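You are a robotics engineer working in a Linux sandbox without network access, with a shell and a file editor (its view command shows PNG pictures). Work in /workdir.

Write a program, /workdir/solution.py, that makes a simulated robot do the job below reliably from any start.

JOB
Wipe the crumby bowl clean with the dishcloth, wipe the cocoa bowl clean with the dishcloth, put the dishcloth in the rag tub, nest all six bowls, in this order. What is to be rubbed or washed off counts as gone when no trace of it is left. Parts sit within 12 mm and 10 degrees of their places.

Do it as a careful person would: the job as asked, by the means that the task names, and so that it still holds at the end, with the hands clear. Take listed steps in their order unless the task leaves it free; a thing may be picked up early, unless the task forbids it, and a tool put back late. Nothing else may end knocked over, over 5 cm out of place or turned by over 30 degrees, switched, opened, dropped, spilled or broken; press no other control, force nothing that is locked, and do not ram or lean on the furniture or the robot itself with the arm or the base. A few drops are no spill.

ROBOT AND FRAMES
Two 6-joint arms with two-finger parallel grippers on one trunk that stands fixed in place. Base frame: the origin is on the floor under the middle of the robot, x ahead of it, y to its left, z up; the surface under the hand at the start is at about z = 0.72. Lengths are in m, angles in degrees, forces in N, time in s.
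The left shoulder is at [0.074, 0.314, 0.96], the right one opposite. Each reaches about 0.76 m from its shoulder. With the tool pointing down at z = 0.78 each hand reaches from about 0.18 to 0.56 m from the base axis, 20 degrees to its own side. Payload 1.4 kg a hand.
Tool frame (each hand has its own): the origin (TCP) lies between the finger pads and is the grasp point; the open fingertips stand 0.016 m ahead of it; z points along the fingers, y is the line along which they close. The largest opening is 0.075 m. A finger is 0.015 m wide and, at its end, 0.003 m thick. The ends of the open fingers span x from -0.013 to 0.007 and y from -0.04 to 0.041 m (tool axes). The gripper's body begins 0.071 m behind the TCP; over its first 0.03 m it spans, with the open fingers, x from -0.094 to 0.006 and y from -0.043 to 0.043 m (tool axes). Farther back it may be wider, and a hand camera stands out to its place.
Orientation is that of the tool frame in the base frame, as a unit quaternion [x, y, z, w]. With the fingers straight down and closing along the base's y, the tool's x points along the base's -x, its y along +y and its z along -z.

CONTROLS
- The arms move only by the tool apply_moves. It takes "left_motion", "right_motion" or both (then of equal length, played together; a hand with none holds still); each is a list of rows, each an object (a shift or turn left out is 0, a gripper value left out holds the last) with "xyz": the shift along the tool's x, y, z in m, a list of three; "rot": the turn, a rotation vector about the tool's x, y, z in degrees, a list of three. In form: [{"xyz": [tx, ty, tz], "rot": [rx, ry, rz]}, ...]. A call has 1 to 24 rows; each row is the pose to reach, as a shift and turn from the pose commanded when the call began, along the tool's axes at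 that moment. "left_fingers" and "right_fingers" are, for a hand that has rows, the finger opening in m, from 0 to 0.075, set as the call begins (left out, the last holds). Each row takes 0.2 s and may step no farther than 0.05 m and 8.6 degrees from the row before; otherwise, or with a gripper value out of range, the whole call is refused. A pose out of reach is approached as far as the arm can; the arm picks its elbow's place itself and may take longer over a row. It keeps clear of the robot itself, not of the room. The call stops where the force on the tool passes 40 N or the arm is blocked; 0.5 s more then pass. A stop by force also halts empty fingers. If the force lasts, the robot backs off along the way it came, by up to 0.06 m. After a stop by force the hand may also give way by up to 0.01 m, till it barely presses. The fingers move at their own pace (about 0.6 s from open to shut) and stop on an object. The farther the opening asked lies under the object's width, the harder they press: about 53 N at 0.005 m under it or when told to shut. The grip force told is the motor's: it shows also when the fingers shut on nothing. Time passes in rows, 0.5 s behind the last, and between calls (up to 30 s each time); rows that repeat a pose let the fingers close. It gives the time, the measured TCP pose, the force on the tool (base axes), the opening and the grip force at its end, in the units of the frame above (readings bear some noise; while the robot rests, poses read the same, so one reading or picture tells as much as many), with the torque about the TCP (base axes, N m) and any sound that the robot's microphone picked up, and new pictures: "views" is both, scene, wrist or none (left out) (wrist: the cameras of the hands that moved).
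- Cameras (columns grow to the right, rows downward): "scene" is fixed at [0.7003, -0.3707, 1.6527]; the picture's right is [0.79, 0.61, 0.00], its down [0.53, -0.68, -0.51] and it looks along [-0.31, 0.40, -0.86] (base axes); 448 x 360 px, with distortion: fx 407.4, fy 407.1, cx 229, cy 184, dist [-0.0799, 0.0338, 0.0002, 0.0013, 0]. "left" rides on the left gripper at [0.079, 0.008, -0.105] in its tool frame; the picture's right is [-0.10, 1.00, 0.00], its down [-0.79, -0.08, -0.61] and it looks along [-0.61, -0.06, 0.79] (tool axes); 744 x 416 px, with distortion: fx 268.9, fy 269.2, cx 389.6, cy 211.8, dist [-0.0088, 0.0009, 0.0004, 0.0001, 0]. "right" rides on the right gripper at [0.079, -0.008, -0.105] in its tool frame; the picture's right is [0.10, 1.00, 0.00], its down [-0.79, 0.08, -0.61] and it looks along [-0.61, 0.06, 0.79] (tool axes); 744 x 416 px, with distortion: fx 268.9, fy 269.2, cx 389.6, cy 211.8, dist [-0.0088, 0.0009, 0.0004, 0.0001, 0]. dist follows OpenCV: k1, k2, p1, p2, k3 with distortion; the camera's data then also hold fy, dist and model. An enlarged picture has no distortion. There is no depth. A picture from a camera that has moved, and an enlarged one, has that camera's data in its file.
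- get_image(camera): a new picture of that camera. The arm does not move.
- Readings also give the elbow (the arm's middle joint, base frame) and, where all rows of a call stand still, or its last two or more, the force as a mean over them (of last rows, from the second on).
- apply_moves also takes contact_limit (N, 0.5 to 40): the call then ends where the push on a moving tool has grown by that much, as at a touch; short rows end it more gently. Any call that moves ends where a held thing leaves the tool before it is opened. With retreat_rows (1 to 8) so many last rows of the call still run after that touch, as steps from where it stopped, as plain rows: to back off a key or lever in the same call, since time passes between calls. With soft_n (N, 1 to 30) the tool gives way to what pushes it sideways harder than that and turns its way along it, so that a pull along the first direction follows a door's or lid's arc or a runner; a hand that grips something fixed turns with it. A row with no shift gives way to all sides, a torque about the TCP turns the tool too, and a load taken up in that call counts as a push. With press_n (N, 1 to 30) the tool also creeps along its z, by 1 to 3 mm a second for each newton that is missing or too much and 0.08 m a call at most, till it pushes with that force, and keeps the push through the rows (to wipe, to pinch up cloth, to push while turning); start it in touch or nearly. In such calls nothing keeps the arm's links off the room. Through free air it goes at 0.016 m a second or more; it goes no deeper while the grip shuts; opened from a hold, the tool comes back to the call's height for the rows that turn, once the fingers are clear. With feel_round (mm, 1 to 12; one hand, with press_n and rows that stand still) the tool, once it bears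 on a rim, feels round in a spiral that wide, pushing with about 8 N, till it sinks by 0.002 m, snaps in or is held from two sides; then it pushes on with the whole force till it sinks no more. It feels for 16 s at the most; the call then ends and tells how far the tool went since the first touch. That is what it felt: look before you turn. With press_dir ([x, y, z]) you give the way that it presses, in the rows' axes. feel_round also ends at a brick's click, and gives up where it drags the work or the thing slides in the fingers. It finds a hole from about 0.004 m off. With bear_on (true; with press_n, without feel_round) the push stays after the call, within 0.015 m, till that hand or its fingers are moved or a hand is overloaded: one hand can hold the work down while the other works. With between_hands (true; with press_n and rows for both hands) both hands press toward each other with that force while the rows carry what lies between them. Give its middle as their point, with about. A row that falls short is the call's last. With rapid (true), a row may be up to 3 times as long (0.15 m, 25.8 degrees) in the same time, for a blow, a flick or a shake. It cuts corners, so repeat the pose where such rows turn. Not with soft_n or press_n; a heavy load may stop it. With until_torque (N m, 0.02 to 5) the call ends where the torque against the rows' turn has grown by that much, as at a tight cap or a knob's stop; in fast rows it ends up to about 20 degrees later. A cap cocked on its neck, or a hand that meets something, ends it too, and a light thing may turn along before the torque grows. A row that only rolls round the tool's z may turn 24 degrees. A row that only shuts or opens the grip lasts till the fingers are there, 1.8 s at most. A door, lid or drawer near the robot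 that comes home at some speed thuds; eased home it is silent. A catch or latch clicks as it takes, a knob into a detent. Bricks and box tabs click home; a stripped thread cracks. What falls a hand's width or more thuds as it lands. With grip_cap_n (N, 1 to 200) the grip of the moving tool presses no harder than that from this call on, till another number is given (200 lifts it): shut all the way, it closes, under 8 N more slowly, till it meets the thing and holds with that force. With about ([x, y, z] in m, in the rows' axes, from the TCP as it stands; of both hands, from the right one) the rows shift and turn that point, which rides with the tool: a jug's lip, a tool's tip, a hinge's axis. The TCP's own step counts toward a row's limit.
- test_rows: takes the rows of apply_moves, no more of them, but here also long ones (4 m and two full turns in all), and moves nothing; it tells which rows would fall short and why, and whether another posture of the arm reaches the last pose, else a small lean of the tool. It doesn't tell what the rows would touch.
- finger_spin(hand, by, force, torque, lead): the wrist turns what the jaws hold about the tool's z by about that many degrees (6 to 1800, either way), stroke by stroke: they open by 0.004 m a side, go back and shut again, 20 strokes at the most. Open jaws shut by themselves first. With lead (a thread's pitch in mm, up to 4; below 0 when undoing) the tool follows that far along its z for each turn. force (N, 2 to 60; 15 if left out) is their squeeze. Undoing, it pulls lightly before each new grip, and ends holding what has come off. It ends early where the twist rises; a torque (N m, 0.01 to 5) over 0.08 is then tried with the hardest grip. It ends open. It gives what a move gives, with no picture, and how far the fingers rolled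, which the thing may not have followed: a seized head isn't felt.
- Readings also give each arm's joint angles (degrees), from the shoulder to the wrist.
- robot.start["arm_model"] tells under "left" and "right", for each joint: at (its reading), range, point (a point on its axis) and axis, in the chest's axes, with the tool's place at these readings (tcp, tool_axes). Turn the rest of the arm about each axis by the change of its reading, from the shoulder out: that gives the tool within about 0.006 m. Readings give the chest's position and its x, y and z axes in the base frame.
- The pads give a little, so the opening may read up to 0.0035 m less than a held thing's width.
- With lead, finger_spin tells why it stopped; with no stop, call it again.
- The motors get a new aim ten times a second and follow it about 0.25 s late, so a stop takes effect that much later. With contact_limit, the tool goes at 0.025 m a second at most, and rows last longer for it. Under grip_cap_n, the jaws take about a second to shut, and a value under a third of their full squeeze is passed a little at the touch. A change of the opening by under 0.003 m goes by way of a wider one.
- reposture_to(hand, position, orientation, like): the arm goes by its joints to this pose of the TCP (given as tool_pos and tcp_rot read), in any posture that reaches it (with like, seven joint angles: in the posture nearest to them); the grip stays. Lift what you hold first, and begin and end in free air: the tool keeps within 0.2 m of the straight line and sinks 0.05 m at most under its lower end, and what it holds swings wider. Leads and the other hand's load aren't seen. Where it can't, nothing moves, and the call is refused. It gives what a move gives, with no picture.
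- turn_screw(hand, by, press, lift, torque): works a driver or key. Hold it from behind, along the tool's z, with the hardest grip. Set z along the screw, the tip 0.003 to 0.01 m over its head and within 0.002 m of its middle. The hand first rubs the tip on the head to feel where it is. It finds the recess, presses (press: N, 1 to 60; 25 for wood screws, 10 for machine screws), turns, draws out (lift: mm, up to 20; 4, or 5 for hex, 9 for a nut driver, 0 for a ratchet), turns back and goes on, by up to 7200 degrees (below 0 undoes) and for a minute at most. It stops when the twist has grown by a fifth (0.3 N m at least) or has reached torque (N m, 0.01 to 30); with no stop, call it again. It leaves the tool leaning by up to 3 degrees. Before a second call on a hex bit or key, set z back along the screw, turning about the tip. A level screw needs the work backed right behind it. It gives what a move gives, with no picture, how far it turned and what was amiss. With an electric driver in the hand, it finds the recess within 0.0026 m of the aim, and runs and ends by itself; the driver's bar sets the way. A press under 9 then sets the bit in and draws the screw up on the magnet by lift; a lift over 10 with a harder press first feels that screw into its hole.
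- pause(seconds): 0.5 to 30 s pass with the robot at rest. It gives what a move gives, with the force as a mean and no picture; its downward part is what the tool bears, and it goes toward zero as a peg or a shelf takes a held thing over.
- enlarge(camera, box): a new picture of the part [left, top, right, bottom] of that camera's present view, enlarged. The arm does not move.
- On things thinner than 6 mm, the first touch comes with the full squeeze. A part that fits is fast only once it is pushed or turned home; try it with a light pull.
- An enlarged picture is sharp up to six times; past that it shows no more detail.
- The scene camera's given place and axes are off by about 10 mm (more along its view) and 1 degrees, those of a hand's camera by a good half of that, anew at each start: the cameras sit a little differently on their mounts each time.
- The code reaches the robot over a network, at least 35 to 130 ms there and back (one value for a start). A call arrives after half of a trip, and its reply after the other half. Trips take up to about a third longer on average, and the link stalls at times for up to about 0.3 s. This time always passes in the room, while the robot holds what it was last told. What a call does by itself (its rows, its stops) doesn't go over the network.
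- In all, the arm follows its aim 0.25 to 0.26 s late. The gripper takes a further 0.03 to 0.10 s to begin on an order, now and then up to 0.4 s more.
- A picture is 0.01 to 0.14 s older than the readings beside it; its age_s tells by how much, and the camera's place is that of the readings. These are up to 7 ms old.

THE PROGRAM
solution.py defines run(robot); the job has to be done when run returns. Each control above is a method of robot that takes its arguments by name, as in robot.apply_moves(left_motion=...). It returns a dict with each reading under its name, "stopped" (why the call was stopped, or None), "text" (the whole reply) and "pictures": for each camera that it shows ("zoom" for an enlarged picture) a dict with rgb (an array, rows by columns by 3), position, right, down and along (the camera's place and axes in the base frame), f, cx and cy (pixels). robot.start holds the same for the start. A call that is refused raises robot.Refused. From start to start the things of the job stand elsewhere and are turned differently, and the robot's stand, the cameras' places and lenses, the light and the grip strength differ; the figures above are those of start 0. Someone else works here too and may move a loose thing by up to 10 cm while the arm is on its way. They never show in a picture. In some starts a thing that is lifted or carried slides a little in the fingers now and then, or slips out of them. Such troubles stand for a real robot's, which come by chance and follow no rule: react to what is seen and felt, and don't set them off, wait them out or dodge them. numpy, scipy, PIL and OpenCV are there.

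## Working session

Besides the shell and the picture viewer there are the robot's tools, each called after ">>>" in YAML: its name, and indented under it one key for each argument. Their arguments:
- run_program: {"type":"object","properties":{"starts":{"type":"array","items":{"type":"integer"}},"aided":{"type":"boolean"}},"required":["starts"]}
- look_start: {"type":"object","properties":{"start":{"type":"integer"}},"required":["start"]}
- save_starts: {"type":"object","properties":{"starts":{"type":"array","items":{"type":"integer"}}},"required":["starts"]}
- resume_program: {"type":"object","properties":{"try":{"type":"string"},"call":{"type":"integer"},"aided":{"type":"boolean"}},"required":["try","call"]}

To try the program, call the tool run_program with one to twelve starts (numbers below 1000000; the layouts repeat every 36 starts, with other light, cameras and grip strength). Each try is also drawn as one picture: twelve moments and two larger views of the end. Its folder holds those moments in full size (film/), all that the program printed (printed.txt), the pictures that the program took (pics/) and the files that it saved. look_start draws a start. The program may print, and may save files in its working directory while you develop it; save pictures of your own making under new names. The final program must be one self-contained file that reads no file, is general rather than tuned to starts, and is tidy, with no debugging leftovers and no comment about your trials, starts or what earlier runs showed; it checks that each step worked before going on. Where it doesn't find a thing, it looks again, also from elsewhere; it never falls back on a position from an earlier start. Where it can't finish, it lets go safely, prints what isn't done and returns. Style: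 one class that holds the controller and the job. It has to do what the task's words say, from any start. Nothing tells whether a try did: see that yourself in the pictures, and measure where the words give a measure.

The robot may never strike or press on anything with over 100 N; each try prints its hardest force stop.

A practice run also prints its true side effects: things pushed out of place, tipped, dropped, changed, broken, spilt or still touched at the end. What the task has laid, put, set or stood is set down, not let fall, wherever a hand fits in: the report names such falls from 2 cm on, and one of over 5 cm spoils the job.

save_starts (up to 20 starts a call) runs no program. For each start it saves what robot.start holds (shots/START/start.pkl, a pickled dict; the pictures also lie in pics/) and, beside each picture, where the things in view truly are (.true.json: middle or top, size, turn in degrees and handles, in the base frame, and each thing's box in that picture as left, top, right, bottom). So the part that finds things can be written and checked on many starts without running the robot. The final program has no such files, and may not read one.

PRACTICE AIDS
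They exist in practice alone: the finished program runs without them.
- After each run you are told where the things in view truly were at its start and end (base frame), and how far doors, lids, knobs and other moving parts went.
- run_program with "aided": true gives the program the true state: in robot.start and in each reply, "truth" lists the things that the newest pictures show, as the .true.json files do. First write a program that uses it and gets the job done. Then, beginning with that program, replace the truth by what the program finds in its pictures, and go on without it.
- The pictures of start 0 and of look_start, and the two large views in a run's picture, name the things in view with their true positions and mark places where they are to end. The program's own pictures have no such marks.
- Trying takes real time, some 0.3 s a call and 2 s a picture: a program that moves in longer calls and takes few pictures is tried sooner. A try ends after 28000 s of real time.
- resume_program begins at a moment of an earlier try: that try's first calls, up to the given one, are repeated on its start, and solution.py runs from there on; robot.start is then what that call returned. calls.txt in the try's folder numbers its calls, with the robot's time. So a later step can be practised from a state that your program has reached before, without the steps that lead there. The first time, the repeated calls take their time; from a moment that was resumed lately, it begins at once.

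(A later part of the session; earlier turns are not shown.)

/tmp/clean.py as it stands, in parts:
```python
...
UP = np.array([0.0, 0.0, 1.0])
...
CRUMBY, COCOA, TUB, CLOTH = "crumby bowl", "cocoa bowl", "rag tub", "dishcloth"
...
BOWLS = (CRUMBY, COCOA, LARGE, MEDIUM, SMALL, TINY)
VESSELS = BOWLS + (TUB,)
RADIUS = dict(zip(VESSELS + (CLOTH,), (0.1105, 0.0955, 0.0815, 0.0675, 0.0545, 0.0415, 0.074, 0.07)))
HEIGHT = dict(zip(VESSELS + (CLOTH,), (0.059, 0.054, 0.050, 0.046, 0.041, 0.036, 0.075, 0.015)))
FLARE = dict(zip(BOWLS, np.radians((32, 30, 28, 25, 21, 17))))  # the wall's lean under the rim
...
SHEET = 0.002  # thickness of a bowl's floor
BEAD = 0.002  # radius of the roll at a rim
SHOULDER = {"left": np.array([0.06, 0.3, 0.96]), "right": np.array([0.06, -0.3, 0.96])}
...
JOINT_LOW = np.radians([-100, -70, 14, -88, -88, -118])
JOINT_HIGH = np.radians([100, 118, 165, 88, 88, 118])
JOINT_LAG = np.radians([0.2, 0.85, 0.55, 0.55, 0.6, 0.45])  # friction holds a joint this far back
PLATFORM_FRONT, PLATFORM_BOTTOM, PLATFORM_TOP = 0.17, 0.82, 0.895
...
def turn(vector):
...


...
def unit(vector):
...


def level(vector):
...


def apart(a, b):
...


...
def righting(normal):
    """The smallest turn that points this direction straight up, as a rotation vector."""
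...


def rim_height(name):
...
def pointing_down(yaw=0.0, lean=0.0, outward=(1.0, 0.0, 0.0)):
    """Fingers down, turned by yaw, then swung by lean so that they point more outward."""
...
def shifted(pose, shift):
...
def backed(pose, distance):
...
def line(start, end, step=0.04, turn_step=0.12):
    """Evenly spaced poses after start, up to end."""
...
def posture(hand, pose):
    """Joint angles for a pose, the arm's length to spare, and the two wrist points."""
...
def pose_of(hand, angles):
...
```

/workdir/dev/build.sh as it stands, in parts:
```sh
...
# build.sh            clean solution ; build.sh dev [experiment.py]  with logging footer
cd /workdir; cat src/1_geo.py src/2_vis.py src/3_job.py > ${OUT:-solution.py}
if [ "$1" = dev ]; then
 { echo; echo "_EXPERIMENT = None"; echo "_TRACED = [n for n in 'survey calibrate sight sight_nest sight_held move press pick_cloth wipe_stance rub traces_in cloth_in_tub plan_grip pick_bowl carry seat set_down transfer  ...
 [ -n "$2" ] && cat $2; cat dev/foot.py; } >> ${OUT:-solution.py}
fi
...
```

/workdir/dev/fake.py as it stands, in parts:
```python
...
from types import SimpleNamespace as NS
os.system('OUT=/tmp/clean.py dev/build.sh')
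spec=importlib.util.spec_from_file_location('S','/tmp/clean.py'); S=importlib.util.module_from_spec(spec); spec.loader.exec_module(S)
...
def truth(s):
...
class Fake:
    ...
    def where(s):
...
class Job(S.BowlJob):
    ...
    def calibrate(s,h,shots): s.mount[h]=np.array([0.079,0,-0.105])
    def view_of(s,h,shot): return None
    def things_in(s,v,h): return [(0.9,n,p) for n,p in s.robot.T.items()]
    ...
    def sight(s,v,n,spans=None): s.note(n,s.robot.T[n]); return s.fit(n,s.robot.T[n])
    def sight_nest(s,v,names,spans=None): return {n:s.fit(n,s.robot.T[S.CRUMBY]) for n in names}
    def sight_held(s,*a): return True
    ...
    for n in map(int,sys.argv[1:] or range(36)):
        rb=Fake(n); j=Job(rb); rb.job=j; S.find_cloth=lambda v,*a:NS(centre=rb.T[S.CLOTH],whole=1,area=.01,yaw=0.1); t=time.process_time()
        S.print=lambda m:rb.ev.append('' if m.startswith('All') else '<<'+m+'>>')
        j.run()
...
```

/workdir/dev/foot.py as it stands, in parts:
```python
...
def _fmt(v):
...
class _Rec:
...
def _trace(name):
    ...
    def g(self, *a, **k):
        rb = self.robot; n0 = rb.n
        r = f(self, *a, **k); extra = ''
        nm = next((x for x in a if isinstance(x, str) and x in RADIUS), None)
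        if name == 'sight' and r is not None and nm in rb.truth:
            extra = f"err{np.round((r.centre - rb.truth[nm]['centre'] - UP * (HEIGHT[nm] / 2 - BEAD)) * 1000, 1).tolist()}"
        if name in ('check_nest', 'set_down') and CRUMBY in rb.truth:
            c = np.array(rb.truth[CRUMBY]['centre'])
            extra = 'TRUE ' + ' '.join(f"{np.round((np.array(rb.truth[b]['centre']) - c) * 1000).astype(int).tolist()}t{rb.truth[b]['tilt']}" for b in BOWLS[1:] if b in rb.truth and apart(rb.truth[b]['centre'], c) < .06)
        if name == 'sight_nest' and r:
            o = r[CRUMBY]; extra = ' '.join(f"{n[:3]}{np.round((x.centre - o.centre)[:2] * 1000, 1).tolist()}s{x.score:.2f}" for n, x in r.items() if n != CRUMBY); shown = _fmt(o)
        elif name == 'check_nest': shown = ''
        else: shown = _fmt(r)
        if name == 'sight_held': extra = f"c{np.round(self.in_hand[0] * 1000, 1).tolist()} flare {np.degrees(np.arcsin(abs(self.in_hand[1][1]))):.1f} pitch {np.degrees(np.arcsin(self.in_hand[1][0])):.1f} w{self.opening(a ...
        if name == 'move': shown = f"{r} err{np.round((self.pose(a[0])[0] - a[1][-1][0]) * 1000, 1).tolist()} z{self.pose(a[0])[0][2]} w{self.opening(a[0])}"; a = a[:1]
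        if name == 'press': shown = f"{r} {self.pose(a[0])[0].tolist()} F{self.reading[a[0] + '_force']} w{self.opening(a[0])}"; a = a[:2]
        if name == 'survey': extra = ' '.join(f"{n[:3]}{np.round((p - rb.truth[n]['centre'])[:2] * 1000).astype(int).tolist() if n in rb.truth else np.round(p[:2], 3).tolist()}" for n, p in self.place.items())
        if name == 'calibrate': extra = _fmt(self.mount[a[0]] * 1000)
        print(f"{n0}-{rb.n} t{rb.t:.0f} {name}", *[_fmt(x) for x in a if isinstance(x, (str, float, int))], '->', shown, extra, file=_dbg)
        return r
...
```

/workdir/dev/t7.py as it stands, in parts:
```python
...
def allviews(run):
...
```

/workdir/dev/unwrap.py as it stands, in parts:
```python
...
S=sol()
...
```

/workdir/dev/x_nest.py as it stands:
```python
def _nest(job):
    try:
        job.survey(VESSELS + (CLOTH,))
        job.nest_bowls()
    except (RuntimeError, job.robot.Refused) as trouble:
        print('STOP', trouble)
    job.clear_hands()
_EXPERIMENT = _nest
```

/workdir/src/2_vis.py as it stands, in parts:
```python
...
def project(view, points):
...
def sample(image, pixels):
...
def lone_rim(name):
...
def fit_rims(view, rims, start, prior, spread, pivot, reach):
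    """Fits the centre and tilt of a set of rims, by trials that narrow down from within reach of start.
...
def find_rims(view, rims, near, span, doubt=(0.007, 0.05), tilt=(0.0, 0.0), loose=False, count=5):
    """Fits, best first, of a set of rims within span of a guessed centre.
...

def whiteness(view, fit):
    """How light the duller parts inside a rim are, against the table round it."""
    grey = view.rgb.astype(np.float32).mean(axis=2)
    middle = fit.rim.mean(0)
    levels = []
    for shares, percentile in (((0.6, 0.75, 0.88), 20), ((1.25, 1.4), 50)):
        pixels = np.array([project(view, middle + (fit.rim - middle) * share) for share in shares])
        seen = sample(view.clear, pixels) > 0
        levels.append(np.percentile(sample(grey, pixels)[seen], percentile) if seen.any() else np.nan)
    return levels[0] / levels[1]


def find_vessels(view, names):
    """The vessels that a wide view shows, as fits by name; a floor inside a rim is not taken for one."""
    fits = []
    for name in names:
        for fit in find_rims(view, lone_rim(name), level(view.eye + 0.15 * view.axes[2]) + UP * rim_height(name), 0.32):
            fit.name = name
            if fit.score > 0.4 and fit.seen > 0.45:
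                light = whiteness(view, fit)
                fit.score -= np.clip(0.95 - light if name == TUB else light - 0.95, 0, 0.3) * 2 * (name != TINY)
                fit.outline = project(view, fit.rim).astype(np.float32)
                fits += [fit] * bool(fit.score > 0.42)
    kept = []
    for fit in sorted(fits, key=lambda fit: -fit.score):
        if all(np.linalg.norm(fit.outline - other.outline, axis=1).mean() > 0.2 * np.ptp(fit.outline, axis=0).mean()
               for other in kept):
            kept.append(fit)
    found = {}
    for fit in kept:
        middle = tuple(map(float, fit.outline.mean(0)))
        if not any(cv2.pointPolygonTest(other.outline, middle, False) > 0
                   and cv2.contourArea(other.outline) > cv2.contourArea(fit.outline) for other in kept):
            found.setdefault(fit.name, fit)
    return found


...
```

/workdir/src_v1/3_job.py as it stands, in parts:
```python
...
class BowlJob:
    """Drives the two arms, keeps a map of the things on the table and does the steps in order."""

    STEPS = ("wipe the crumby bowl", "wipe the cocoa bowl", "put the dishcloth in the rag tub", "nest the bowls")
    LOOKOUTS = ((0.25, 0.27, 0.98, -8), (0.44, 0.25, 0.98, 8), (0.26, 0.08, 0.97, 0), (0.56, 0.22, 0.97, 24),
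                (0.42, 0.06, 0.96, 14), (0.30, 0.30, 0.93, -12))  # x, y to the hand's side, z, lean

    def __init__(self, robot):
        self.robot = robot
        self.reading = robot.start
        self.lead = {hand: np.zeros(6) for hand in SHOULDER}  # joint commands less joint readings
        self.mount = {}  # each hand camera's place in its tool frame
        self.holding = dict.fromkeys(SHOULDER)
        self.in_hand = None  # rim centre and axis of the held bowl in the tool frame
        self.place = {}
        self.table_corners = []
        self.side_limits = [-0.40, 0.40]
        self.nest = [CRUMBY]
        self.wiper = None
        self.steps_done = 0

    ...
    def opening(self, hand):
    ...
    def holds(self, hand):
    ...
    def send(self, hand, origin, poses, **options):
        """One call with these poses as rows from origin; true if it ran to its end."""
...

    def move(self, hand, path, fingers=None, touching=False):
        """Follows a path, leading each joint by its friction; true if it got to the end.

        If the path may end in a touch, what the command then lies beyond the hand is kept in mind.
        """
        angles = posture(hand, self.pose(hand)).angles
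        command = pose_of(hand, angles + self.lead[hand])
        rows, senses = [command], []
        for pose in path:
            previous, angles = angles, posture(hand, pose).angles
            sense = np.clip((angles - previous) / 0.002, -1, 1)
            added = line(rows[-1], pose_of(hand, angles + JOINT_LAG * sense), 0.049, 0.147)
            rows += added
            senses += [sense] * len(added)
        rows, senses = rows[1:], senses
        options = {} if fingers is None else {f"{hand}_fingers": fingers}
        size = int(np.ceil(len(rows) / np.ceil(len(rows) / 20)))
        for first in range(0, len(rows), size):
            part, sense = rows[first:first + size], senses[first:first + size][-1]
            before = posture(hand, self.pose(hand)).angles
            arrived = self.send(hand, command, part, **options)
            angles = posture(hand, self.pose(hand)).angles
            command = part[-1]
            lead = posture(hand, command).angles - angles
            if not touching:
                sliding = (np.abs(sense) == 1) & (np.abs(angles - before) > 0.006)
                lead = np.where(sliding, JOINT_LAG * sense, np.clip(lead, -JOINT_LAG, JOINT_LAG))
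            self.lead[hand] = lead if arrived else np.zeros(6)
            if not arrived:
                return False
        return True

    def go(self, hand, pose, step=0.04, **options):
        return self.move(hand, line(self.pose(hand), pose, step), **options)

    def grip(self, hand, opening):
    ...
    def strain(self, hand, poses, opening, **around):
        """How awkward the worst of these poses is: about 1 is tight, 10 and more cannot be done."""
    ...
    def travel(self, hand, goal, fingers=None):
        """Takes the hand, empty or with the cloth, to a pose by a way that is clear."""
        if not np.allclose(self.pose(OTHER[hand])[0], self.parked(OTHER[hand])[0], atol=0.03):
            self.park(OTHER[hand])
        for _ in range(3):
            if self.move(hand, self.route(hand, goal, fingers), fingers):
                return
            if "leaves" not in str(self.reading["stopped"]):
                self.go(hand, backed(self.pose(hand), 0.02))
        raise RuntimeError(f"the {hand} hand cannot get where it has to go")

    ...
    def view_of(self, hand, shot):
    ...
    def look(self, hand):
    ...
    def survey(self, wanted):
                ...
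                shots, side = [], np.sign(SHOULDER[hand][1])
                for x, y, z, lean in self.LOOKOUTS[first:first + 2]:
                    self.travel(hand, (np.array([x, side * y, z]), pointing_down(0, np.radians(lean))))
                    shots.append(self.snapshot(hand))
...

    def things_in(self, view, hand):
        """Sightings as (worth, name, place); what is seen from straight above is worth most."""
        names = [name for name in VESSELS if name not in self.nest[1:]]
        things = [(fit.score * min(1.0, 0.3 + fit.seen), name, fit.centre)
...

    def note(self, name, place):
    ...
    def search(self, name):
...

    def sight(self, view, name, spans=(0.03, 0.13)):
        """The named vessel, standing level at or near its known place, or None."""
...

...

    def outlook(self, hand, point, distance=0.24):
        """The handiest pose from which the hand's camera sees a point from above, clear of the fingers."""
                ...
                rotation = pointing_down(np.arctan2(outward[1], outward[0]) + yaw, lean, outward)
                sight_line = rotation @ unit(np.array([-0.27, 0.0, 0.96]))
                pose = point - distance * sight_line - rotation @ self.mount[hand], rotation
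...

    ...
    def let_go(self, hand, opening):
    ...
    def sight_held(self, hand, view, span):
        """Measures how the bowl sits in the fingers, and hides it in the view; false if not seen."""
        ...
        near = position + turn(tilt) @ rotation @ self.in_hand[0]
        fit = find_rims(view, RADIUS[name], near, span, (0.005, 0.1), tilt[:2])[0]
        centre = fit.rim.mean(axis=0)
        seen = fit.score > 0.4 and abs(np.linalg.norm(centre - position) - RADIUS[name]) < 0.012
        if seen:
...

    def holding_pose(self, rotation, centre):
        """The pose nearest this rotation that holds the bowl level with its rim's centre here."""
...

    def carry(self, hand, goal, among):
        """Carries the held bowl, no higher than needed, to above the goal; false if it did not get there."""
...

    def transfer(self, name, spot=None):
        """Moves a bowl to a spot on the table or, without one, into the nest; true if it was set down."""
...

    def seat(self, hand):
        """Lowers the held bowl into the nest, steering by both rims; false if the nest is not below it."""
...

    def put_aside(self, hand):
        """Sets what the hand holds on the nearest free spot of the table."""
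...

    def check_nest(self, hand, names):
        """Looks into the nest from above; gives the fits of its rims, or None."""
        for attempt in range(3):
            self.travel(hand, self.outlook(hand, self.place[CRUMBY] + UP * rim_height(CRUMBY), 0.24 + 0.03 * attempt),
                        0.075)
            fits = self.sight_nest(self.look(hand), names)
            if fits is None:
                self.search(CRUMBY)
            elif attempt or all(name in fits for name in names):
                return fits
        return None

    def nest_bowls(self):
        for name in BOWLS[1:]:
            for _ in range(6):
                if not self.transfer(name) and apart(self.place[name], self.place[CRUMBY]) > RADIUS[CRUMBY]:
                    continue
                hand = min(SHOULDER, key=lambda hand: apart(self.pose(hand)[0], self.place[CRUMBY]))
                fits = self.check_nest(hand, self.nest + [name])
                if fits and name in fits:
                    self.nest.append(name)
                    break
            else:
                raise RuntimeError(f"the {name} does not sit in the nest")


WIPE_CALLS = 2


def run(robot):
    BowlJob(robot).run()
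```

View /workdir/dev/a.png

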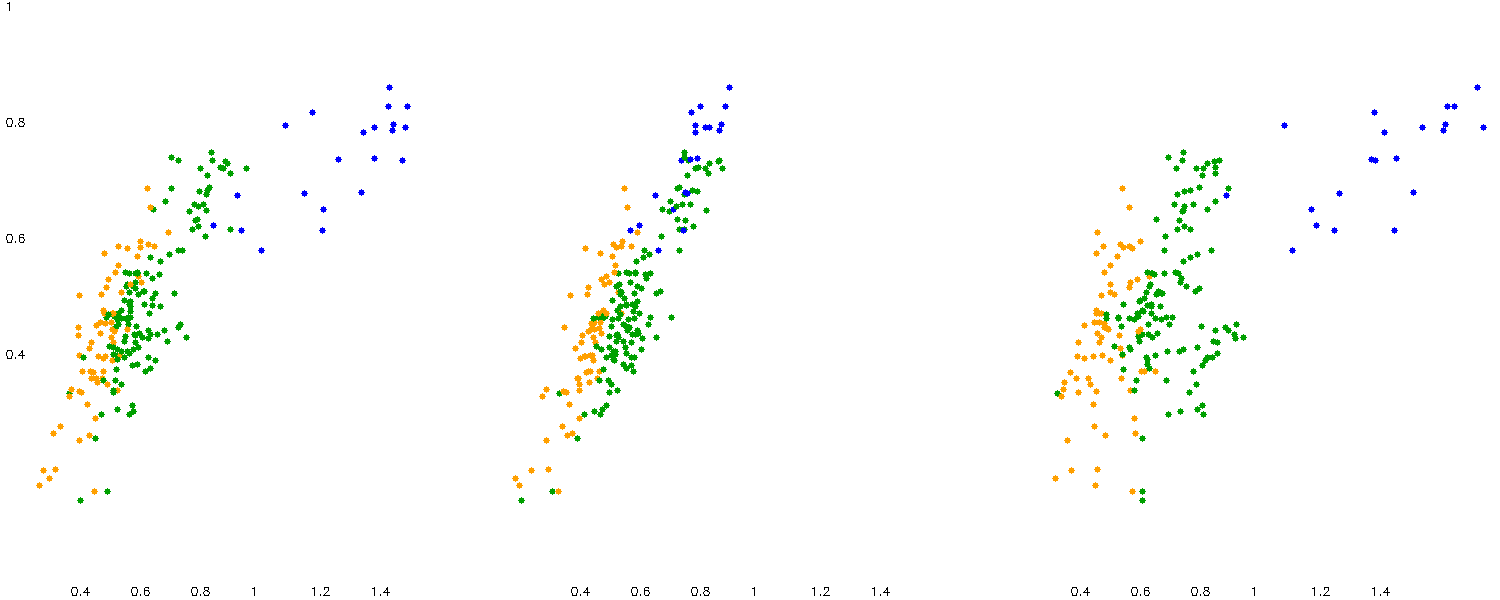

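```bash
cd /workdir && export OMP_NUM_THREADS=1 && python - <<'E'
s=open('src/2_vis.py').read()
a=s.index("def whiteness"); b=s.index("    kept = []")
s=s[:a]+'''def whiteness(view, fit):
    """How light the duller parts inside a rim are against the picture: over 1 for the tub, under it for steel."""
    grey = view.rgb.astype(np.float32).mean(axis=2)
    middle = fit.rim.mean(axis=0)
    pixels = np.array([project(view, middle + (fit.rim - middle) * share) for share in (0.55, 0.65, 0.75, 0.85)])
    seen = sample(view.clear, pixels) > 0
    return np.percentile(sample(grey, pixels)[seen], 20) / np.median(grey) if seen.any() else 1.0


def find_vessels(view, names):
    """The vessels that a wide view shows, as fits by name; a floor inside a rim is not taken for one."""
    fits = []
    for name in names:
        for fit in find_rims(view, lone_rim(name), level(view.eye + 0.15 * view.axes[2]) + UP * rim_height(name), 0.32):
            if fit.score > 0.45 and fit.seen > 0.45:
                light = whiteness(view, fit)
                fit.score -= np.clip(1.5 * (1 - light if name == TUB else light - 1), 0, 0.3)
                fit.name, fit.outline = name, project(view, fit.rim).astype(np.float32)
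                fits += [fit] * bool(fit.score > 0.45)
'''+s[b:]
open('src/2_vis.py','w').write(s)

s=open('src/3_job.py').read()
def rep(a,b,n=1):
    global s
    assert s.count(a)>=1,a
    s=s.replace(a,b) if n==0 else s.replace(a,b,n)
def between(a,b,new):
    global s
    i=s.index(a); j=s.index(b,i); s=s[:i]+new+s[j:]
between('    LOOKOUTS = ','    def __init__','''    LOOKOUTS = (  # x, y to the hand's own side, z, yaw towards that side, lean
        (0.25, 0.27, 0.98, 0, -8), (0.44, 0.25, 0.98, 0, 8), (0.58, 0.24, 1.0, 85, 28), (0.32, 0.28, 0.98, 80, 2),
        (0.26, 0.08, 0.97, 0, 0), (0.42, 0.06, 0.96, 0, 14), (0.56, 0.12, 1.0, 70, 28), (0.30, 0.30, 0.93, 0, -12))

''')
rep("        self.mount = {}  #","        self.lag = {hand: JOINT_LAG.copy() for hand in SHOULDER}  # the lead that makes each joint slide\n        self.mount = {}  #")
rep("        self.nest = [CRUMBY]\n","        self.nest = {CRUMBY: np.zeros(3)}  # nested bowls, each with its rim's offset from the outermost\n")
between('    def move(self','    def go(self','''    def move(self, hand, path, fingers=None, touching=False):
        """Follows a path, leading each joint by its friction; true if it got to the end.

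        If the path may end in a touch, what the command then lies beyond the hand is kept in mind.
        """
        angles, lag = posture(hand, self.pose(hand)).angles, self.lag[hand]
        command = pose_of(hand, angles + self.lead[hand])
        rows, senses = [command], []
        for pose in path:
            previous, angles = angles, posture(hand, pose).angles
            sense = np.clip((angles - previous) / 0.002, -1, 1)
            aim = np.clip(angles + lag * sense, JOINT_LOW + 0.02, JOINT_HIGH - 0.02)
            added = line(rows[-1], pose_of(hand, aim), 0.049, 0.147)
            rows += added
            senses += [sense] * len(added)
        rows = rows[1:]
        options = {} if fingers is None else {f"{hand}_fingers": fingers}
        size = int(np.ceil(len(rows) / np.ceil(len(rows) / 20)))
        for first in range(0, len(rows), size):
            part, sense = rows[first:first + size], senses[first:first + size][-1]
            before = posture(hand, self.pose(hand)).angles
            if not self.send(hand, command, part, **options):
                self.lead[hand] = np.zeros(6)
                return False
            angles, command = posture(hand, self.pose(hand)).angles, part[-1]
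            lead = posture(hand, command).angles - angles
            if not touching:
                sliding = (np.abs(sense) == 1) & (np.abs(angles - before) > 0.006)
                reversing = sliding & (self.lead[hand] * sense < -0.9 * lag) & (self.holding[hand] not in BOWLS)
                lag += 0.15 * reversing * np.clip(lead * sense - lag, -JOINT_LAG, JOINT_LAG)
                lead = np.where(sliding, lag * sense, np.clip(lead, -lag, lag))
            self.lead[hand] = lead
        return True

''')
rep('''            if "leaves" not in str(self.reading["stopped"]):''','''            if "held thing" not in str(self.reading["stopped"]):''')
rep('''                for x, y, z, lean in self.LOOKOUTS[first:first + 2]:
                    self.travel(hand, (np.array([x, side * y, z]), pointing_down(0, np.radians(lean))))''','''                for x, y, z, yaw, lean in self.LOOKOUTS[first:first + 2]:
                    self.travel(hand, (np.array([x, side * y, z]), pointing_down(*np.radians([side * yaw, lean]))))''')
rep("names = [name for name in VESSELS if name not in self.nest[1:]]","names = [name for name in VESSELS if not self.nested(name)]")
between('    def sight(self','    def outlook','''    def nested(self, name):
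        return name != CRUMBY and name in self.nest

    def sight(self, view, name, spans=(0.03, 0.13)):
        """The named vessel, standing level at or near its known place, or None."""
        for span in spans:
            for fit in find_rims(view, lone_rim(name), self.place[name] + UP * rim_height(name), span):
                on_another = any(apart(fit.centre, self.place[other]) < 0.75 * max(RADIUS[other], RADIUS[name])
                                 for other in VESSELS if other != name and other in self.place
                                 and not self.nested(other))
                if (fit.score > 0.48 and fit.seen > 0.4 and not on_another
                        and (name == TUB or whiteness(view, fit) < 1.25)):
                    self.note(name, fit.centre)
                    return fit
        return None

    def nest_rims(self):
        return np.array([[*offset, RADIUS[name]] for name, offset in self.nest.items()])

    def sight_nest(self, view):
        """All rims of the nest as one thing, at or near its known place, or None."""
        for span in (0.03, 0.13):
            fit = find_rims(view, self.nest_rims(), self.place[CRUMBY] + UP * rim_height(CRUMBY), span)[0]
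            if fit.score > 0.45 and fit.seen > 0.25:
                for name in self.nest:
                    self.note(name, fit.centre)
                return fit
        return None

''')
rep("[-0.27, 0.0, 0.96]","[-0.33, 0.0, 0.94]")
rep("find_rims(view, RADIUS[name], near, span, (0.005, 0.1), tilt[:2])[0]","find_rims(view, lone_rim(name), near, span, (0.004, 0.07), tilt[:2], count=3)[0]")
rep("seen = fit.score > 0.4 and abs(","seen = fit.score > 0.45 and abs(")
between('    def carry(self','    def transfer','''    def carrying_height(self, name, start, end):
        """The rim's height at which a held bowl just clears what stands along this way."""
        way = [start + (end - start) * t for t in np.linspace(0, 1, 12)]
        beneath = [HEIGHT[other] for other, place in self.place.items() if other != name
                   and min(apart(point, place) for point in way) < RADIUS[name] + RADIUS[other] + 0.008]
        return rim_height(name) + max(beneath, default=0.0) + 0.02

    def carry(self, hand, goal, among):
        """Carries the held bowl, no higher than needed, to above the goal; false if it did not get there."""
        name, start = self.holding[hand], self.pose(hand)
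        here = start[0] + start[1] @ self.in_hand[0]
        height = UP * self.carrying_height(name, here, goal)
        lifted = level(here) + height
        lifted[0] = max(lifted[0], min(PLATFORM_FRONT + RADIUS[name] + 0.02, lifted[0] + 0.025))
        first = lifted - start[1] @ self.in_hand[0], start[1]
        upright, options = righting(start[1] @ self.in_hand[1]), []
        for yaw in np.radians(np.arange(-195, 196, 15)):
            count = int(max(apart(here, goal) / 0.03, abs(yaw) / 0.11, np.linalg.norm(upright) / 0.06)) + 2
            shares = np.arange(1, count + 1) / count
            rotations = [turn(UP * yaw * t) @ turn(upright * t) @ start[1] for t in shares]
            path = [(lifted + (goal + height - lifted) * t - rotation @ self.in_hand[0], rotation)
                    for t, rotation in zip(shares, rotations)]
            seat = self.holding_pose(rotations[-1], goal + UP * rim_height(name))
            cost = (1.5 * self.strain(hand, [seat, path[-1], backed(seat, 0.05)], 0.014, ignore=among)
                    + 0.5 * self.strain(hand, path[::2], 0.006, ignore=among) + 0.2 * abs(yaw))
            options.append((cost, yaw, path))
        return self.move(hand, line(start, first, 0.02) + min(options)[2])

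''')
between('    def seat(self','    def put_aside','''    def find_nest_beside(self, hand):
        """With a bowl held over the nest, steps aside till it no longer hides the nest; a fit or None."""
        name, start = self.holding[hand], self.pose(hand)
        here, inward = start[0] + start[1] @ self.in_hand[0], unit(level(start[1] @ self.in_hand[0]))
        tries = []
        for shift in (0.0, 0.025, 0.05, 0.075, 0.1):
            for rise in (0.0, 0.04, 0.08):
                lift = max(rise, self.carrying_height(name, here, here + inward * shift) - here[2])
                pose = shifted(start, inward * shift + UP * lift)
                hidden = max(0.0, RADIUS[name] - shift - rise * np.tan(FLARE[name]))
                tries.append((self.strain(hand, [pose], 0.006) + 40 * hidden + 12 * rise + 4 * shift, len(tries), pose))
        poses = [min(tries)[2]] + [shifted(start, 0.05 * UP + 0.1 * turn(UP * angle) @ inward)
                                   for angle in (np.pi / 2, np.pi, -np.pi / 2)]
        for pose in poses:
            if self.strain(hand, [pose], 0.006) < 10:
                high = shifted(self.pose(hand), UP * min(0.02, max(0.0, pose[0][2] - self.pose(hand)[0][2])))
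                self.move(hand, line(self.pose(hand), high) + line(high, pose, 0.03))
                if not self.holds(hand):
                    break
                view = self.look(hand)
                self.sight_held(hand, view, 0.01)
                fit = self.sight_nest(view)
                if fit:
                    return fit
        return None

    def seat_pose(self, hand, nest):
        """The pose that sets the held bowl in the middle of the innermost one."""
        name, inner = self.holding[hand], level(list(self.nest.values())[-1])
        centre = nest.centre + inner - unit(inner) * min(0.002, np.linalg.norm(inner)) + self.nest_depth(name)
        error = turn([*nest.tilt, 0.0])
        position, rotation = self.holding_pose(error @ self.pose(hand)[1], centre)
        return position, error.T @ rotation

    @staticmethod
    def nest_depth(name):
        return UP * (HEIGHT[name] - HEIGHT[CRUMBY] + BOWLS.index(name) * SHEET)

    def seat(self, hand):
        """Lowers the held bowl into the nest, steering by the rims; false if the nest is not below it."""
        expected = self.place[CRUMBY]
        first = nest = self.find_nest_beside(hand)
        if nest is None or apart(nest.centre, expected) > 0.025:
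            return False
        hover = HEIGHT[self.holding[hand]] + 0.02
        for gap in (hover, 0.028, 0.012):
            seat = self.seat_pose(hand, nest)
            now, above = self.pose(hand), shifted(seat, UP * gap)
            over = shifted(above, UP * max(0.0, now[0][2] - above[0][2]) * (gap == hover))
            arrived = self.move(hand, line(now, over, 0.03 if gap == hover else 0.012) + line(over, above, 0.02))
            if not self.holds(hand):
                return False
            view = self.look(hand)
            self.sight_held(hand, view, 0.006)
            guess = np.r_[nest.centre, nest.tilt]
            fit = fit_rims(view, self.nest_rims(), guess, guess, np.array([0.004, 0.004, 0.002, 0.008, 0.008]),
                           view.pivot, 0.005)
            if not arrived or (fit.seen > 0.15 and fit.score < 0.5 * min(0.5, fit.seen / 0.6)):
                self.go(hand, shifted(seat, UP * hover), 0.02)
                return False
            if fit.seen > 0.2 and apart(fit.centre, first.centre) < 0.009:
                nest = fit
        self.set_down(hand, self.seat_pose(hand, nest))
        return True

    def set_down(self, hand, seat):
        """Lowers the held bowl till it bears, opens just enough and draws out along its wall."""
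        name = self.holding[hand]
        self.go(hand, shifted(seat, 0.004 * UP), 0.01)
        for _ in range(6):
            before = self.pose(hand)
            aim = np.r_[seat[0][:2], before[0][2] - 0.004]
            self.go(hand, (aim, seat[1]), 0.003, touching=True)
            if before[0][2] - self.pose(hand)[0][2] < 0.002 and before[0][2] < seat[0][2] + 0.008:
                break
        rest = self.pose(hand)
        self.place[name] = level(rest[0] + rest[1] @ self.in_hand[0])
        self.let_go(hand, self.opening(hand) + 0.009)
        self.lead[hand] = np.clip(self.lead[hand], -self.lag[hand], self.lag[hand])
        clear = backed((rest[0], self.pose(hand)[1]), 0.026)
        for _ in range(3):
            if self.move(hand, line(self.pose(hand), clear, 0.006) + line(clear, shifted(clear, 0.04 * UP), 0.02)):
                break

''')
between('    def check_nest','WIPE_CALLS = 2','''    def check_nest(self, hand, names):
        """Looks into the nest from above and takes in those of these bowls that sit level in it."""
        for attempt in range(3):
            self.travel(hand, self.outlook(hand, self.place[CRUMBY] + UP * rim_height(CRUMBY), 0.26 + 0.02 * attempt),
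                        0.075)
            view = self.look(hand)
            known, self.nest = self.nest, {CRUMBY: np.zeros(3)}
            found = self.read_nest(view, names)
            self.nest = found or known
            if found is None:
                self.search(CRUMBY)
            elif attempt or len(found) == len(names):
                break
        for name in self.nest:
            self.place[name] = self.place[CRUMBY]

    def read_nest(self, view, names):
        """Offsets of the nested rims from the outermost inwards, as far as each sits level in the last."""
        for span in (0.03, 0.13):
            readings = []
            for outer in find_rims(view, lone_rim(CRUMBY), self.place[CRUMBY] + UP * rim_height(CRUMBY), span):
                if outer.score < 0.45 or outer.seen < 0.5:
                    continue
                offsets, last, worth = {CRUMBY: np.zeros(3)}, np.zeros(3), outer.score
                for name in names[1:]:
                    near = outer.centre + level(last) + self.nest_depth(name)
                    fit = find_rims(view, lone_rim(name), near, 0.009, (0.002, 0.008), outer.tilt, count=2)[0]
                    if fit.score < 0.45 or apart(fit.centre, near) > 0.0125:
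                        break
                    offsets[name] = last = level(fit.centre - outer.centre) + self.nest_depth(name)
                    worth += fit.score
                readings.append((worth, len(readings), outer, offsets))
            if readings:
                _, _, outer, offsets = max(readings)
                self.note(CRUMBY, outer.centre)
                return offsets
        return None

    def nest_bowls(self):
        for _ in range(14):
            if len(self.nest) == len(BOWLS):
                return
            name = BOWLS[len(self.nest)]
            if self.transfer(name) or apart(self.place[name], self.place[CRUMBY]) < RADIUS[CRUMBY]:
                hand = min(SHOULDER, key=lambda hand: apart(self.pose(hand)[0], self.place[CRUMBY]))
                self.check_nest(hand, BOWLS[:len(self.nest) + 1])
        raise RuntimeError(f"the {name} does not sit in the nest")


''')
rep('''            known, self.nest = self.nest, {CRUMBY: np.zeros(3)}
            found = self.read_nest(view, names)
            self.nest = found or known
''','''            found = self.read_nest(view, names)
            self.nest = found or self.nest
''')
open('src/3_job.py','w').write(s)

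s=open('dev/foot.py').read()
a=s.index("        if name == 'sight_nest' and r:"); b=s.index("        if name == 'sight_held'")
s=s[:a]+'''        shown = _fmt(r)
        if name == 'read_nest' and r: shown = ' '.join(f"{np.round(x[:2] * 1000).astype(int).tolist()}" for n, x in r.items() if n != CRUMBY)
        if name in ('sight_nest', 'seat_pose') and (r is not None) and CRUMBY in rb.truth:
            ft = r if name == 'sight_nest' else a[1]; shown = _fmt(ft); extra = f"err{np.round((ft.centre - rb.truth[CRUMBY]['centre'] - UP * (HEIGHT[CRUMBY] / 2 - BEAD)) * 1000, 1).tolist()}"
'''+s[b:]
s=s.replace("if name in ('check_nest', 'set_down') and","if name in ('read_nest', 'set_down', 'let_go') and").replace("extra = 'TRUE ' + ","extra = f'TRUE {c[:2].tolist()} ' + ")
s=s.replace("        r = f(self, *a, **k); extra = ''\n","        r = f(self, *a, **k); extra = ''\n        if _SPY and name in ('let_go', 'set_down'): rb.get_image(camera='scene')\n")
s=s.replace("        if name == 'calibrate':","        if name == 'check_nest': extra = 'lag ' + ' '.join(str(np.round(np.degrees(x), 2).tolist()) for x in self.lag.values())\n        if name == 'calibrate':")
open('dev/foot.py','w').write(s)
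s=open('dev/build.sh').read()
s=s.replace('echo "_EXPERIMENT = None";','echo "_EXPERIMENT = None; _SPY = False";').replace("centre_bowl","read_nest seat_pose let_go")
open('dev/build.sh','w').write(s)
s=open('dev/fake.py').read()
s=s.replace("    def sight_nest(s,v,names,spans=None): return {n:s.fit(n,s.robot.T[S.CRUMBY]) for n in names}","    def sight_nest(s,v): return s.fit(S.CRUMBY,s.robot.T[S.CRUMBY])\n    def read_nest(s,v,names): return {n:s.nest_depth(n) for n in names}")
s=s.replace("def view_of(s,h,shot): return None","def view_of(s,h,shot): return NS(pivot=None)").replace("t=time.process_time()\n","t=time.process_time(); S.fit_rims=lambda v,r,g,*a:NS(centre=g[:3],tilt=g[3:],seen=.5,score=.8)\n")
open('dev/fake.py','w').write(s)
E
echo "_SPY = True" >> dev/x_nest.py; python dev/fake.py 0 2 10 17 24 && python - <<'E'
import sys; sys.path.insert(0,'dev')
from t7 import *
for s,last in ((0,10),(2,28)):
    T=fake.truth(s)
    for n,mk in allviews(f'008_start{s}'):
        if n>last: break
        print(s,n,*[f"{k[:3]}{f.score:.2f}({S.apart(f.centre,T[k])*1000:.0f})" for k,f in S.find_vessels(mk(),S.VESSELS).items()])
E
```

```text
0 cpu8 t194/42 n121 p57 free6.0  gap22  w20 w0 tub26/0.020 r30 l28 l25 l21 l17 
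2 cpu6 t189/43 n121 p57 free2.9  gap26  w14 w0 tub44/0.032 r30 l28 l45 l21 l17 
10 cpu10 t193/43 n121 p56 free6.0  gap21  w0 w0 tub10/0.020 r30 l28 l25 l21 l17 
17 cpu11 t190/42 n120 p56 free6.0  gap6  w0 w0 tub10/0.020 r30 l28 l25 l21 r17 
24 cpu12 t230/43 n146 p67 free6.0  gap29  l17 tiny->[0.54 0.47] r32 crum->[0.39 0.16] w14 w0 tub32/0.020 r30 l28 l25 l21 l17 
0 3 coc0.87(12)
0 5 rag0.83(6)
0 8 coc0.71(9) tin0.70(8) sma0.68(14) lar0.62(2)
0 10 cru0.86(2) med0.74(11)
2 3 tin0.62(4) coc0.61(5)
2 5 rag0.83(4) tin0.75(8) coc0.65(4) cru0.61(6)
2 8 lar0.81(19) tin0.68(17)
2 10 lar0.87(1) tin0.85(12) cru0.72(12) sma0.70(26)
2 12 lar0.66(24) tin0.65(35) sma0.63(31)
2 14 cru0.85(5)
2 17 lar0.71(7) coc0.61(11) tin0.57(3)
2 19 cru0.77(11) rag0.77(3)
2 21 coc0.83(12) tin0.77(19) lar0.73(7) cru0.55(8)
2 23 coc0.69(5) tin0.63(4) cru0.55(60)
2 26 tin0.92(21) sma0.82(23) coc0.70(16) cru0.70(18) lar0.67(20)
2 28 lar0.76(15) tin0.72(15) cru0.72(20) sma0.58(9)
```

```bash
cd /workdir && dev/build.sh dev dev/x_nest.py
```

```text
(no output)
```

>>> run_program:
  starts: [0,2,10,17,5,23]
  aided: true

```text
start 0: the program ran to its end; ended at 300 s after 270 calls; force stops 0; side effects: none; picture: runs/009_start0/film.png
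truly, at the start (base frame, m): dishcloth middle [0.315, -0.248, 0.725]; crumby bowl middle [0.463, 0.14, 0.75], turned -90.0 degrees; cocoa bowl middle [0.32, -0.067, 0.747], turned -93.0 degrees; rag tub top [0.597, -0.177, 0.724], turned -101.0 degrees; prep bowl middle [0.33, 0.384, 0.745], turned -85.0 degrees; prep bowl middle [0.529, 0.393, 0.743], turned -55.0 degrees; prep bowl middle [0.281, 0.559, 0.74], turned 157.0 degrees; prep bowl middle [0.293, 0.167, 0.738], turned -86.0 degrees; rag tub middle [0.597, -0.177, 0.758], turned -101.0 degrees
truly, at the end (base frame, m): dishcloth middle [0.315, -0.248, 0.725]; crumby bowl middle [0.462, 0.136, 0.75], turned -91.0 degrees; cocoa bowl middle [0.461, 0.137, 0.749], turned -101.0 degrees; rag tub top [0.597, -0.177, 0.724], turned -101.0 degrees; prep bowl middle [0.461, 0.14, 0.749], turned -118.0 degrees; prep bowl middle [0.464, 0.137, 0.749], turned -51.0 degrees; prep bowl middle [0.281, 0.559, 0.74], turned 157.0 degrees; prep bowl middle [0.293, 0.167, 0.738], turned -86.0 degrees; pastry box lid flap middle [0.42, -0.541, 0.721], turned to 0.0 degrees (shut 90.0, open 0.0); pastry box left lid wing middle [0.329, -0.634, 0.721], turned to 0.0 degrees (shut 90.0, open 0.0)
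truly, parts that move: pastry box lid flap turns from 90 (shut) to 0 (open) degrees: 0 at the start, 0 to 0 on the way, 0 at the end; pastry box left lid wing turns from 90 (shut) to 0 (open) degrees: 0 at the start, 0 to 0 on the way, 0 at the end
STOP the medium prep bowl does not sit in the nest

start 2: the program ran to its end; ended at 821 s after 529 calls; force stops 0; side effects: none; picture: runs/009_start2/film.png
truly, at the start (base frame, m): dishcloth middle [0.415, -0.398, 0.725]; crumby bowl middle [0.563, -0.01, 0.75], turned -90.0 degrees; cocoa bowl middle [0.421, -0.231, 0.747], turned -93.0 degrees; rag tub top [0.736, -0.295, 0.724], turned -72.0 degrees; prep bowl middle [0.445, 0.186, 0.745], turned -93.0 degrees; prep bowl middle [0.8, 0.214, 0.743], turned -128.0 degrees; prep bowl middle [0.442, 0.38, 0.74], turned -35.0 degrees; prep bowl middle [0.379, 0.024, 0.738], turned -81.0 degrees
truly, at the end (base frame, m): dishcloth middle [0.415, -0.398, 0.725]; crumby bowl middle [0.742, -0.116, 0.75], turned -72.0 degrees; cocoa bowl middle [0.74, -0.11, 0.749], turned -74.0 degrees; rag tub top [0.737, -0.298, 0.724], turned -73.0 degrees; prep bowl middle [0.414, 0.149, 0.745], turned -75.0 degrees; prep bowl middle [0.8, 0.214, 0.743], turned -128.0 degrees; prep bowl middle [0.442, 0.38, 0.74], turned -35.0 degrees; prep bowl middle [0.379, 0.024, 0.738], turned -81.0 degrees
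truly, parts that move: pastry box lid flap turns from 90 (shut) to 0 (open) degrees: 0 at the start, 0 to 0 on the way, 0 at the end
STOP the large prep bowl does not sit in the nest

start 10: the program ran to its end; ended at 269 s after 178 calls; force stops 0; side effects: none; picture: runs/009_start10/film.png
truly, at the start (base frame, m): dishcloth middle [0.265, -0.348, 0.725]; crumby bowl middle [0.413, 0.04, 0.75], turned -90.0 degrees; cocoa bowl middle [0.275, -0.171, 0.747], turned -91.0 degrees; rag tub top [0.488, -0.174, 0.724], turned -92.0 degrees; prep bowl middle [0.245, 0.251, 0.745], turned -91.0 degrees; prep bowl middle [0.539, 0.369, 0.743], turned -71.0 degrees; prep bowl middle [0.277, 0.472, 0.74], turned -134.0 degrees; prep bowl middle [0.207, 0.041, 0.738], turned -85.0 degrees; rag tub middle [0.488, -0.174, 0.758], turned -92.0 degrees
truly, at the end (base frame, m): dishcloth middle [0.265, -0.348, 0.725]; crumby bowl middle [0.413, 0.04, 0.75], turned -90.0 degrees; cocoa bowl middle [0.418, 0.043, 0.749], turned -153.0 degrees; rag tub top [0.488, -0.174, 0.724], turned -92.0 degrees; prep bowl middle [0.415, 0.041, 0.749], turned -72.0 degrees; prep bowl middle [0.411, 0.037, 0.749], turned -75.0 degrees; prep bowl middle [0.408, 0.028, 0.751], turned 159.0 degrees; prep bowl middle [0.41, 0.033, 0.751], turned 2.0 degrees; rag tub middle [0.488, -0.174, 0.758], turned -92.0 degrees
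truly, parts that move: pastry box lid flap turns from 90 (shut) to 0 (open) degrees: 0 at the start, 0 to 0 on the way, 0 at the end

start 17: the program ran to its end; ended at 210 s after 152 calls; force stops 0; side effects: none; picture: runs/009_start17/film.png
truly, at the start (base frame, m): dishcloth middle [0.265, -0.448, 0.725]; crumby bowl middle [0.413, -0.06, 0.75], turned -90.0 degrees; cocoa bowl middle [0.282, -0.26, 0.747], turned -90.0 degrees; rag tub top [0.493, -0.35, 0.724], turned -115.0 degrees; prep bowl middle [0.269, 0.149, 0.745], turned -93.0 degrees; prep bowl middle [0.549, 0.166, 0.743], turned -78.0 degrees; prep bowl middle [0.344, 0.335, 0.74], turned 71.0 degrees; prep bowl middle [0.23, -0.071, 0.738], turned -113.0 degrees; rag tub middle [0.493, -0.35, 0.758], turned -115.0 degrees
truly, at the end (base frame, m): dishcloth middle [0.265, -0.448, 0.725]; crumby bowl middle [0.413, -0.058, 0.75], turned -91.0 degrees; cocoa bowl middle [0.416, -0.053, 0.749], turned -97.0 degrees; rag tub top [0.493, -0.35, 0.724], turned -115.0 degrees; prep bowl middle [0.415, -0.052, 0.749], turned -60.0 degrees; prep bowl middle [0.417, -0.057, 0.749], turned -78.0 degrees; prep bowl middle [0.419, -0.062, 0.749], turned 35.0 degrees; prep bowl middle [0.415, -0.062, 0.749], turned -133.0 degrees; rag tub middle [0.493, -0.35, 0.758], turned -115.0 degrees

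start 5: the program ran to its end; ended at 332 s after 202 calls; force stops 0; side effects: none; picture: runs/009_start5/film.png
truly, at the start (base frame, m): dishcloth middle [0.315, -0.298, 0.725]; crumby bowl middle [0.463, 0.09, 0.75], turned -90.0 degrees; cocoa bowl middle [0.332, -0.11, 0.747], turned -90.0 degrees; rag tub top [0.532, -0.199, 0.724], turned -105.0 degrees; prep bowl middle [0.318, 0.326, 0.745], turned -74.0 degrees; prep bowl middle [0.515, 0.347, 0.743], turned 177.0 degrees; prep bowl middle [0.37, 0.507, 0.74], turned -101.0 degrees; prep bowl middle [0.294, 0.092, 0.738], turned -90.0 degrees; rag tub middle [0.532, -0.199, 0.758], turned -105.0 degrees
truly, at the end (base frame, m): dishcloth middle [0.315, -0.298, 0.725]; crumby bowl middle [0.462, 0.089, 0.75], turned -90.0 degrees; cocoa bowl middle [0.463, 0.088, 0.749], turned -94.0 degrees; prep bowl middle [0.463, 0.089, 0.749], turned -122.0 degrees; prep bowl middle [0.461, 0.094, 0.749], turned 172.0 degrees; prep bowl middle [0.465, 0.096, 0.749], turned -170.0 degrees; prep bowl middle [0.464, 0.097, 0.749], turned -80.0 degrees; rag tub middle [0.532, -0.199, 0.758], turned -105.0 degrees; pastry box lid flap middle [0.42, -0.591, 0.721], turned to 0.0 degrees (shut 90.0, open 0.0)
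truly, parts that move: pastry box lid flap turns from 90 (shut) to 0 (open) degrees: 0 at the start, 0 to 0 on the way, 0 at the end; pastry box left lid wing turns from 90 (shut) to 0 (open) degrees: 0 at the start, 0 to 0 on the way, 0 at the end
STOP the small prep bowl is not to be found

start 23: the program ran to its end; ended at 262 s after 180 calls; force stops 0; side effects: none; picture: runs/009_start23/film.png
truly, at the start (base frame, m): dishcloth middle [0.265, -0.298, 0.725]; crumby bowl middle [0.413, 0.09, 0.75], turned -90.0 degrees; cocoa bowl middle [0.282, -0.11, 0.747], turned -90.0 degrees; prep bowl middle [0.255, 0.286, 0.745], turned -94.0 degrees; prep bowl middle [0.535, 0.41, 0.743], turned 154.0 degrees; prep bowl middle [0.265, 0.464, 0.74], turned 103.0 degrees; prep bowl middle [0.221, 0.111, 0.738], turned -112.0 degrees; rag tub middle [0.522, -0.224, 0.758], turned -105.0 degrees; empty tray trolley middle [0.45, 0.92, 0.937], turned 0.0 degrees
truly, at the end (base frame, m): dishcloth middle [0.265, -0.298, 0.725]; crumby bowl middle [0.49, 0.348, 0.75], turned -99.0 degrees; cocoa bowl middle [0.491, 0.348, 0.749], turned -108.0 degrees; prep bowl middle [0.494, 0.35, 0.749], turned -141.0 degrees; prep bowl middle [0.575, 0.496, 0.743], turned 148.0 degrees; prep bowl middle [0.265, 0.464, 0.74], turned 103.0 degrees; prep bowl middle [0.202, 0.107, 0.738], turned -131.0 degrees; rag tub middle [0.522, -0.226, 0.758], turned -104.0 degrees; pastry box lid flap middle [0.37, -0.591, 0.721], turned to 0.0 degrees (shut 90.0, open 0.0)
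truly, parts that move: pastry box lid flap turns from 90 (shut) to 0 (open) degrees: 0 at the start, 0 to 0 on the way, 0 at the end
STOP the medium prep bowl does not sit in the nest
```

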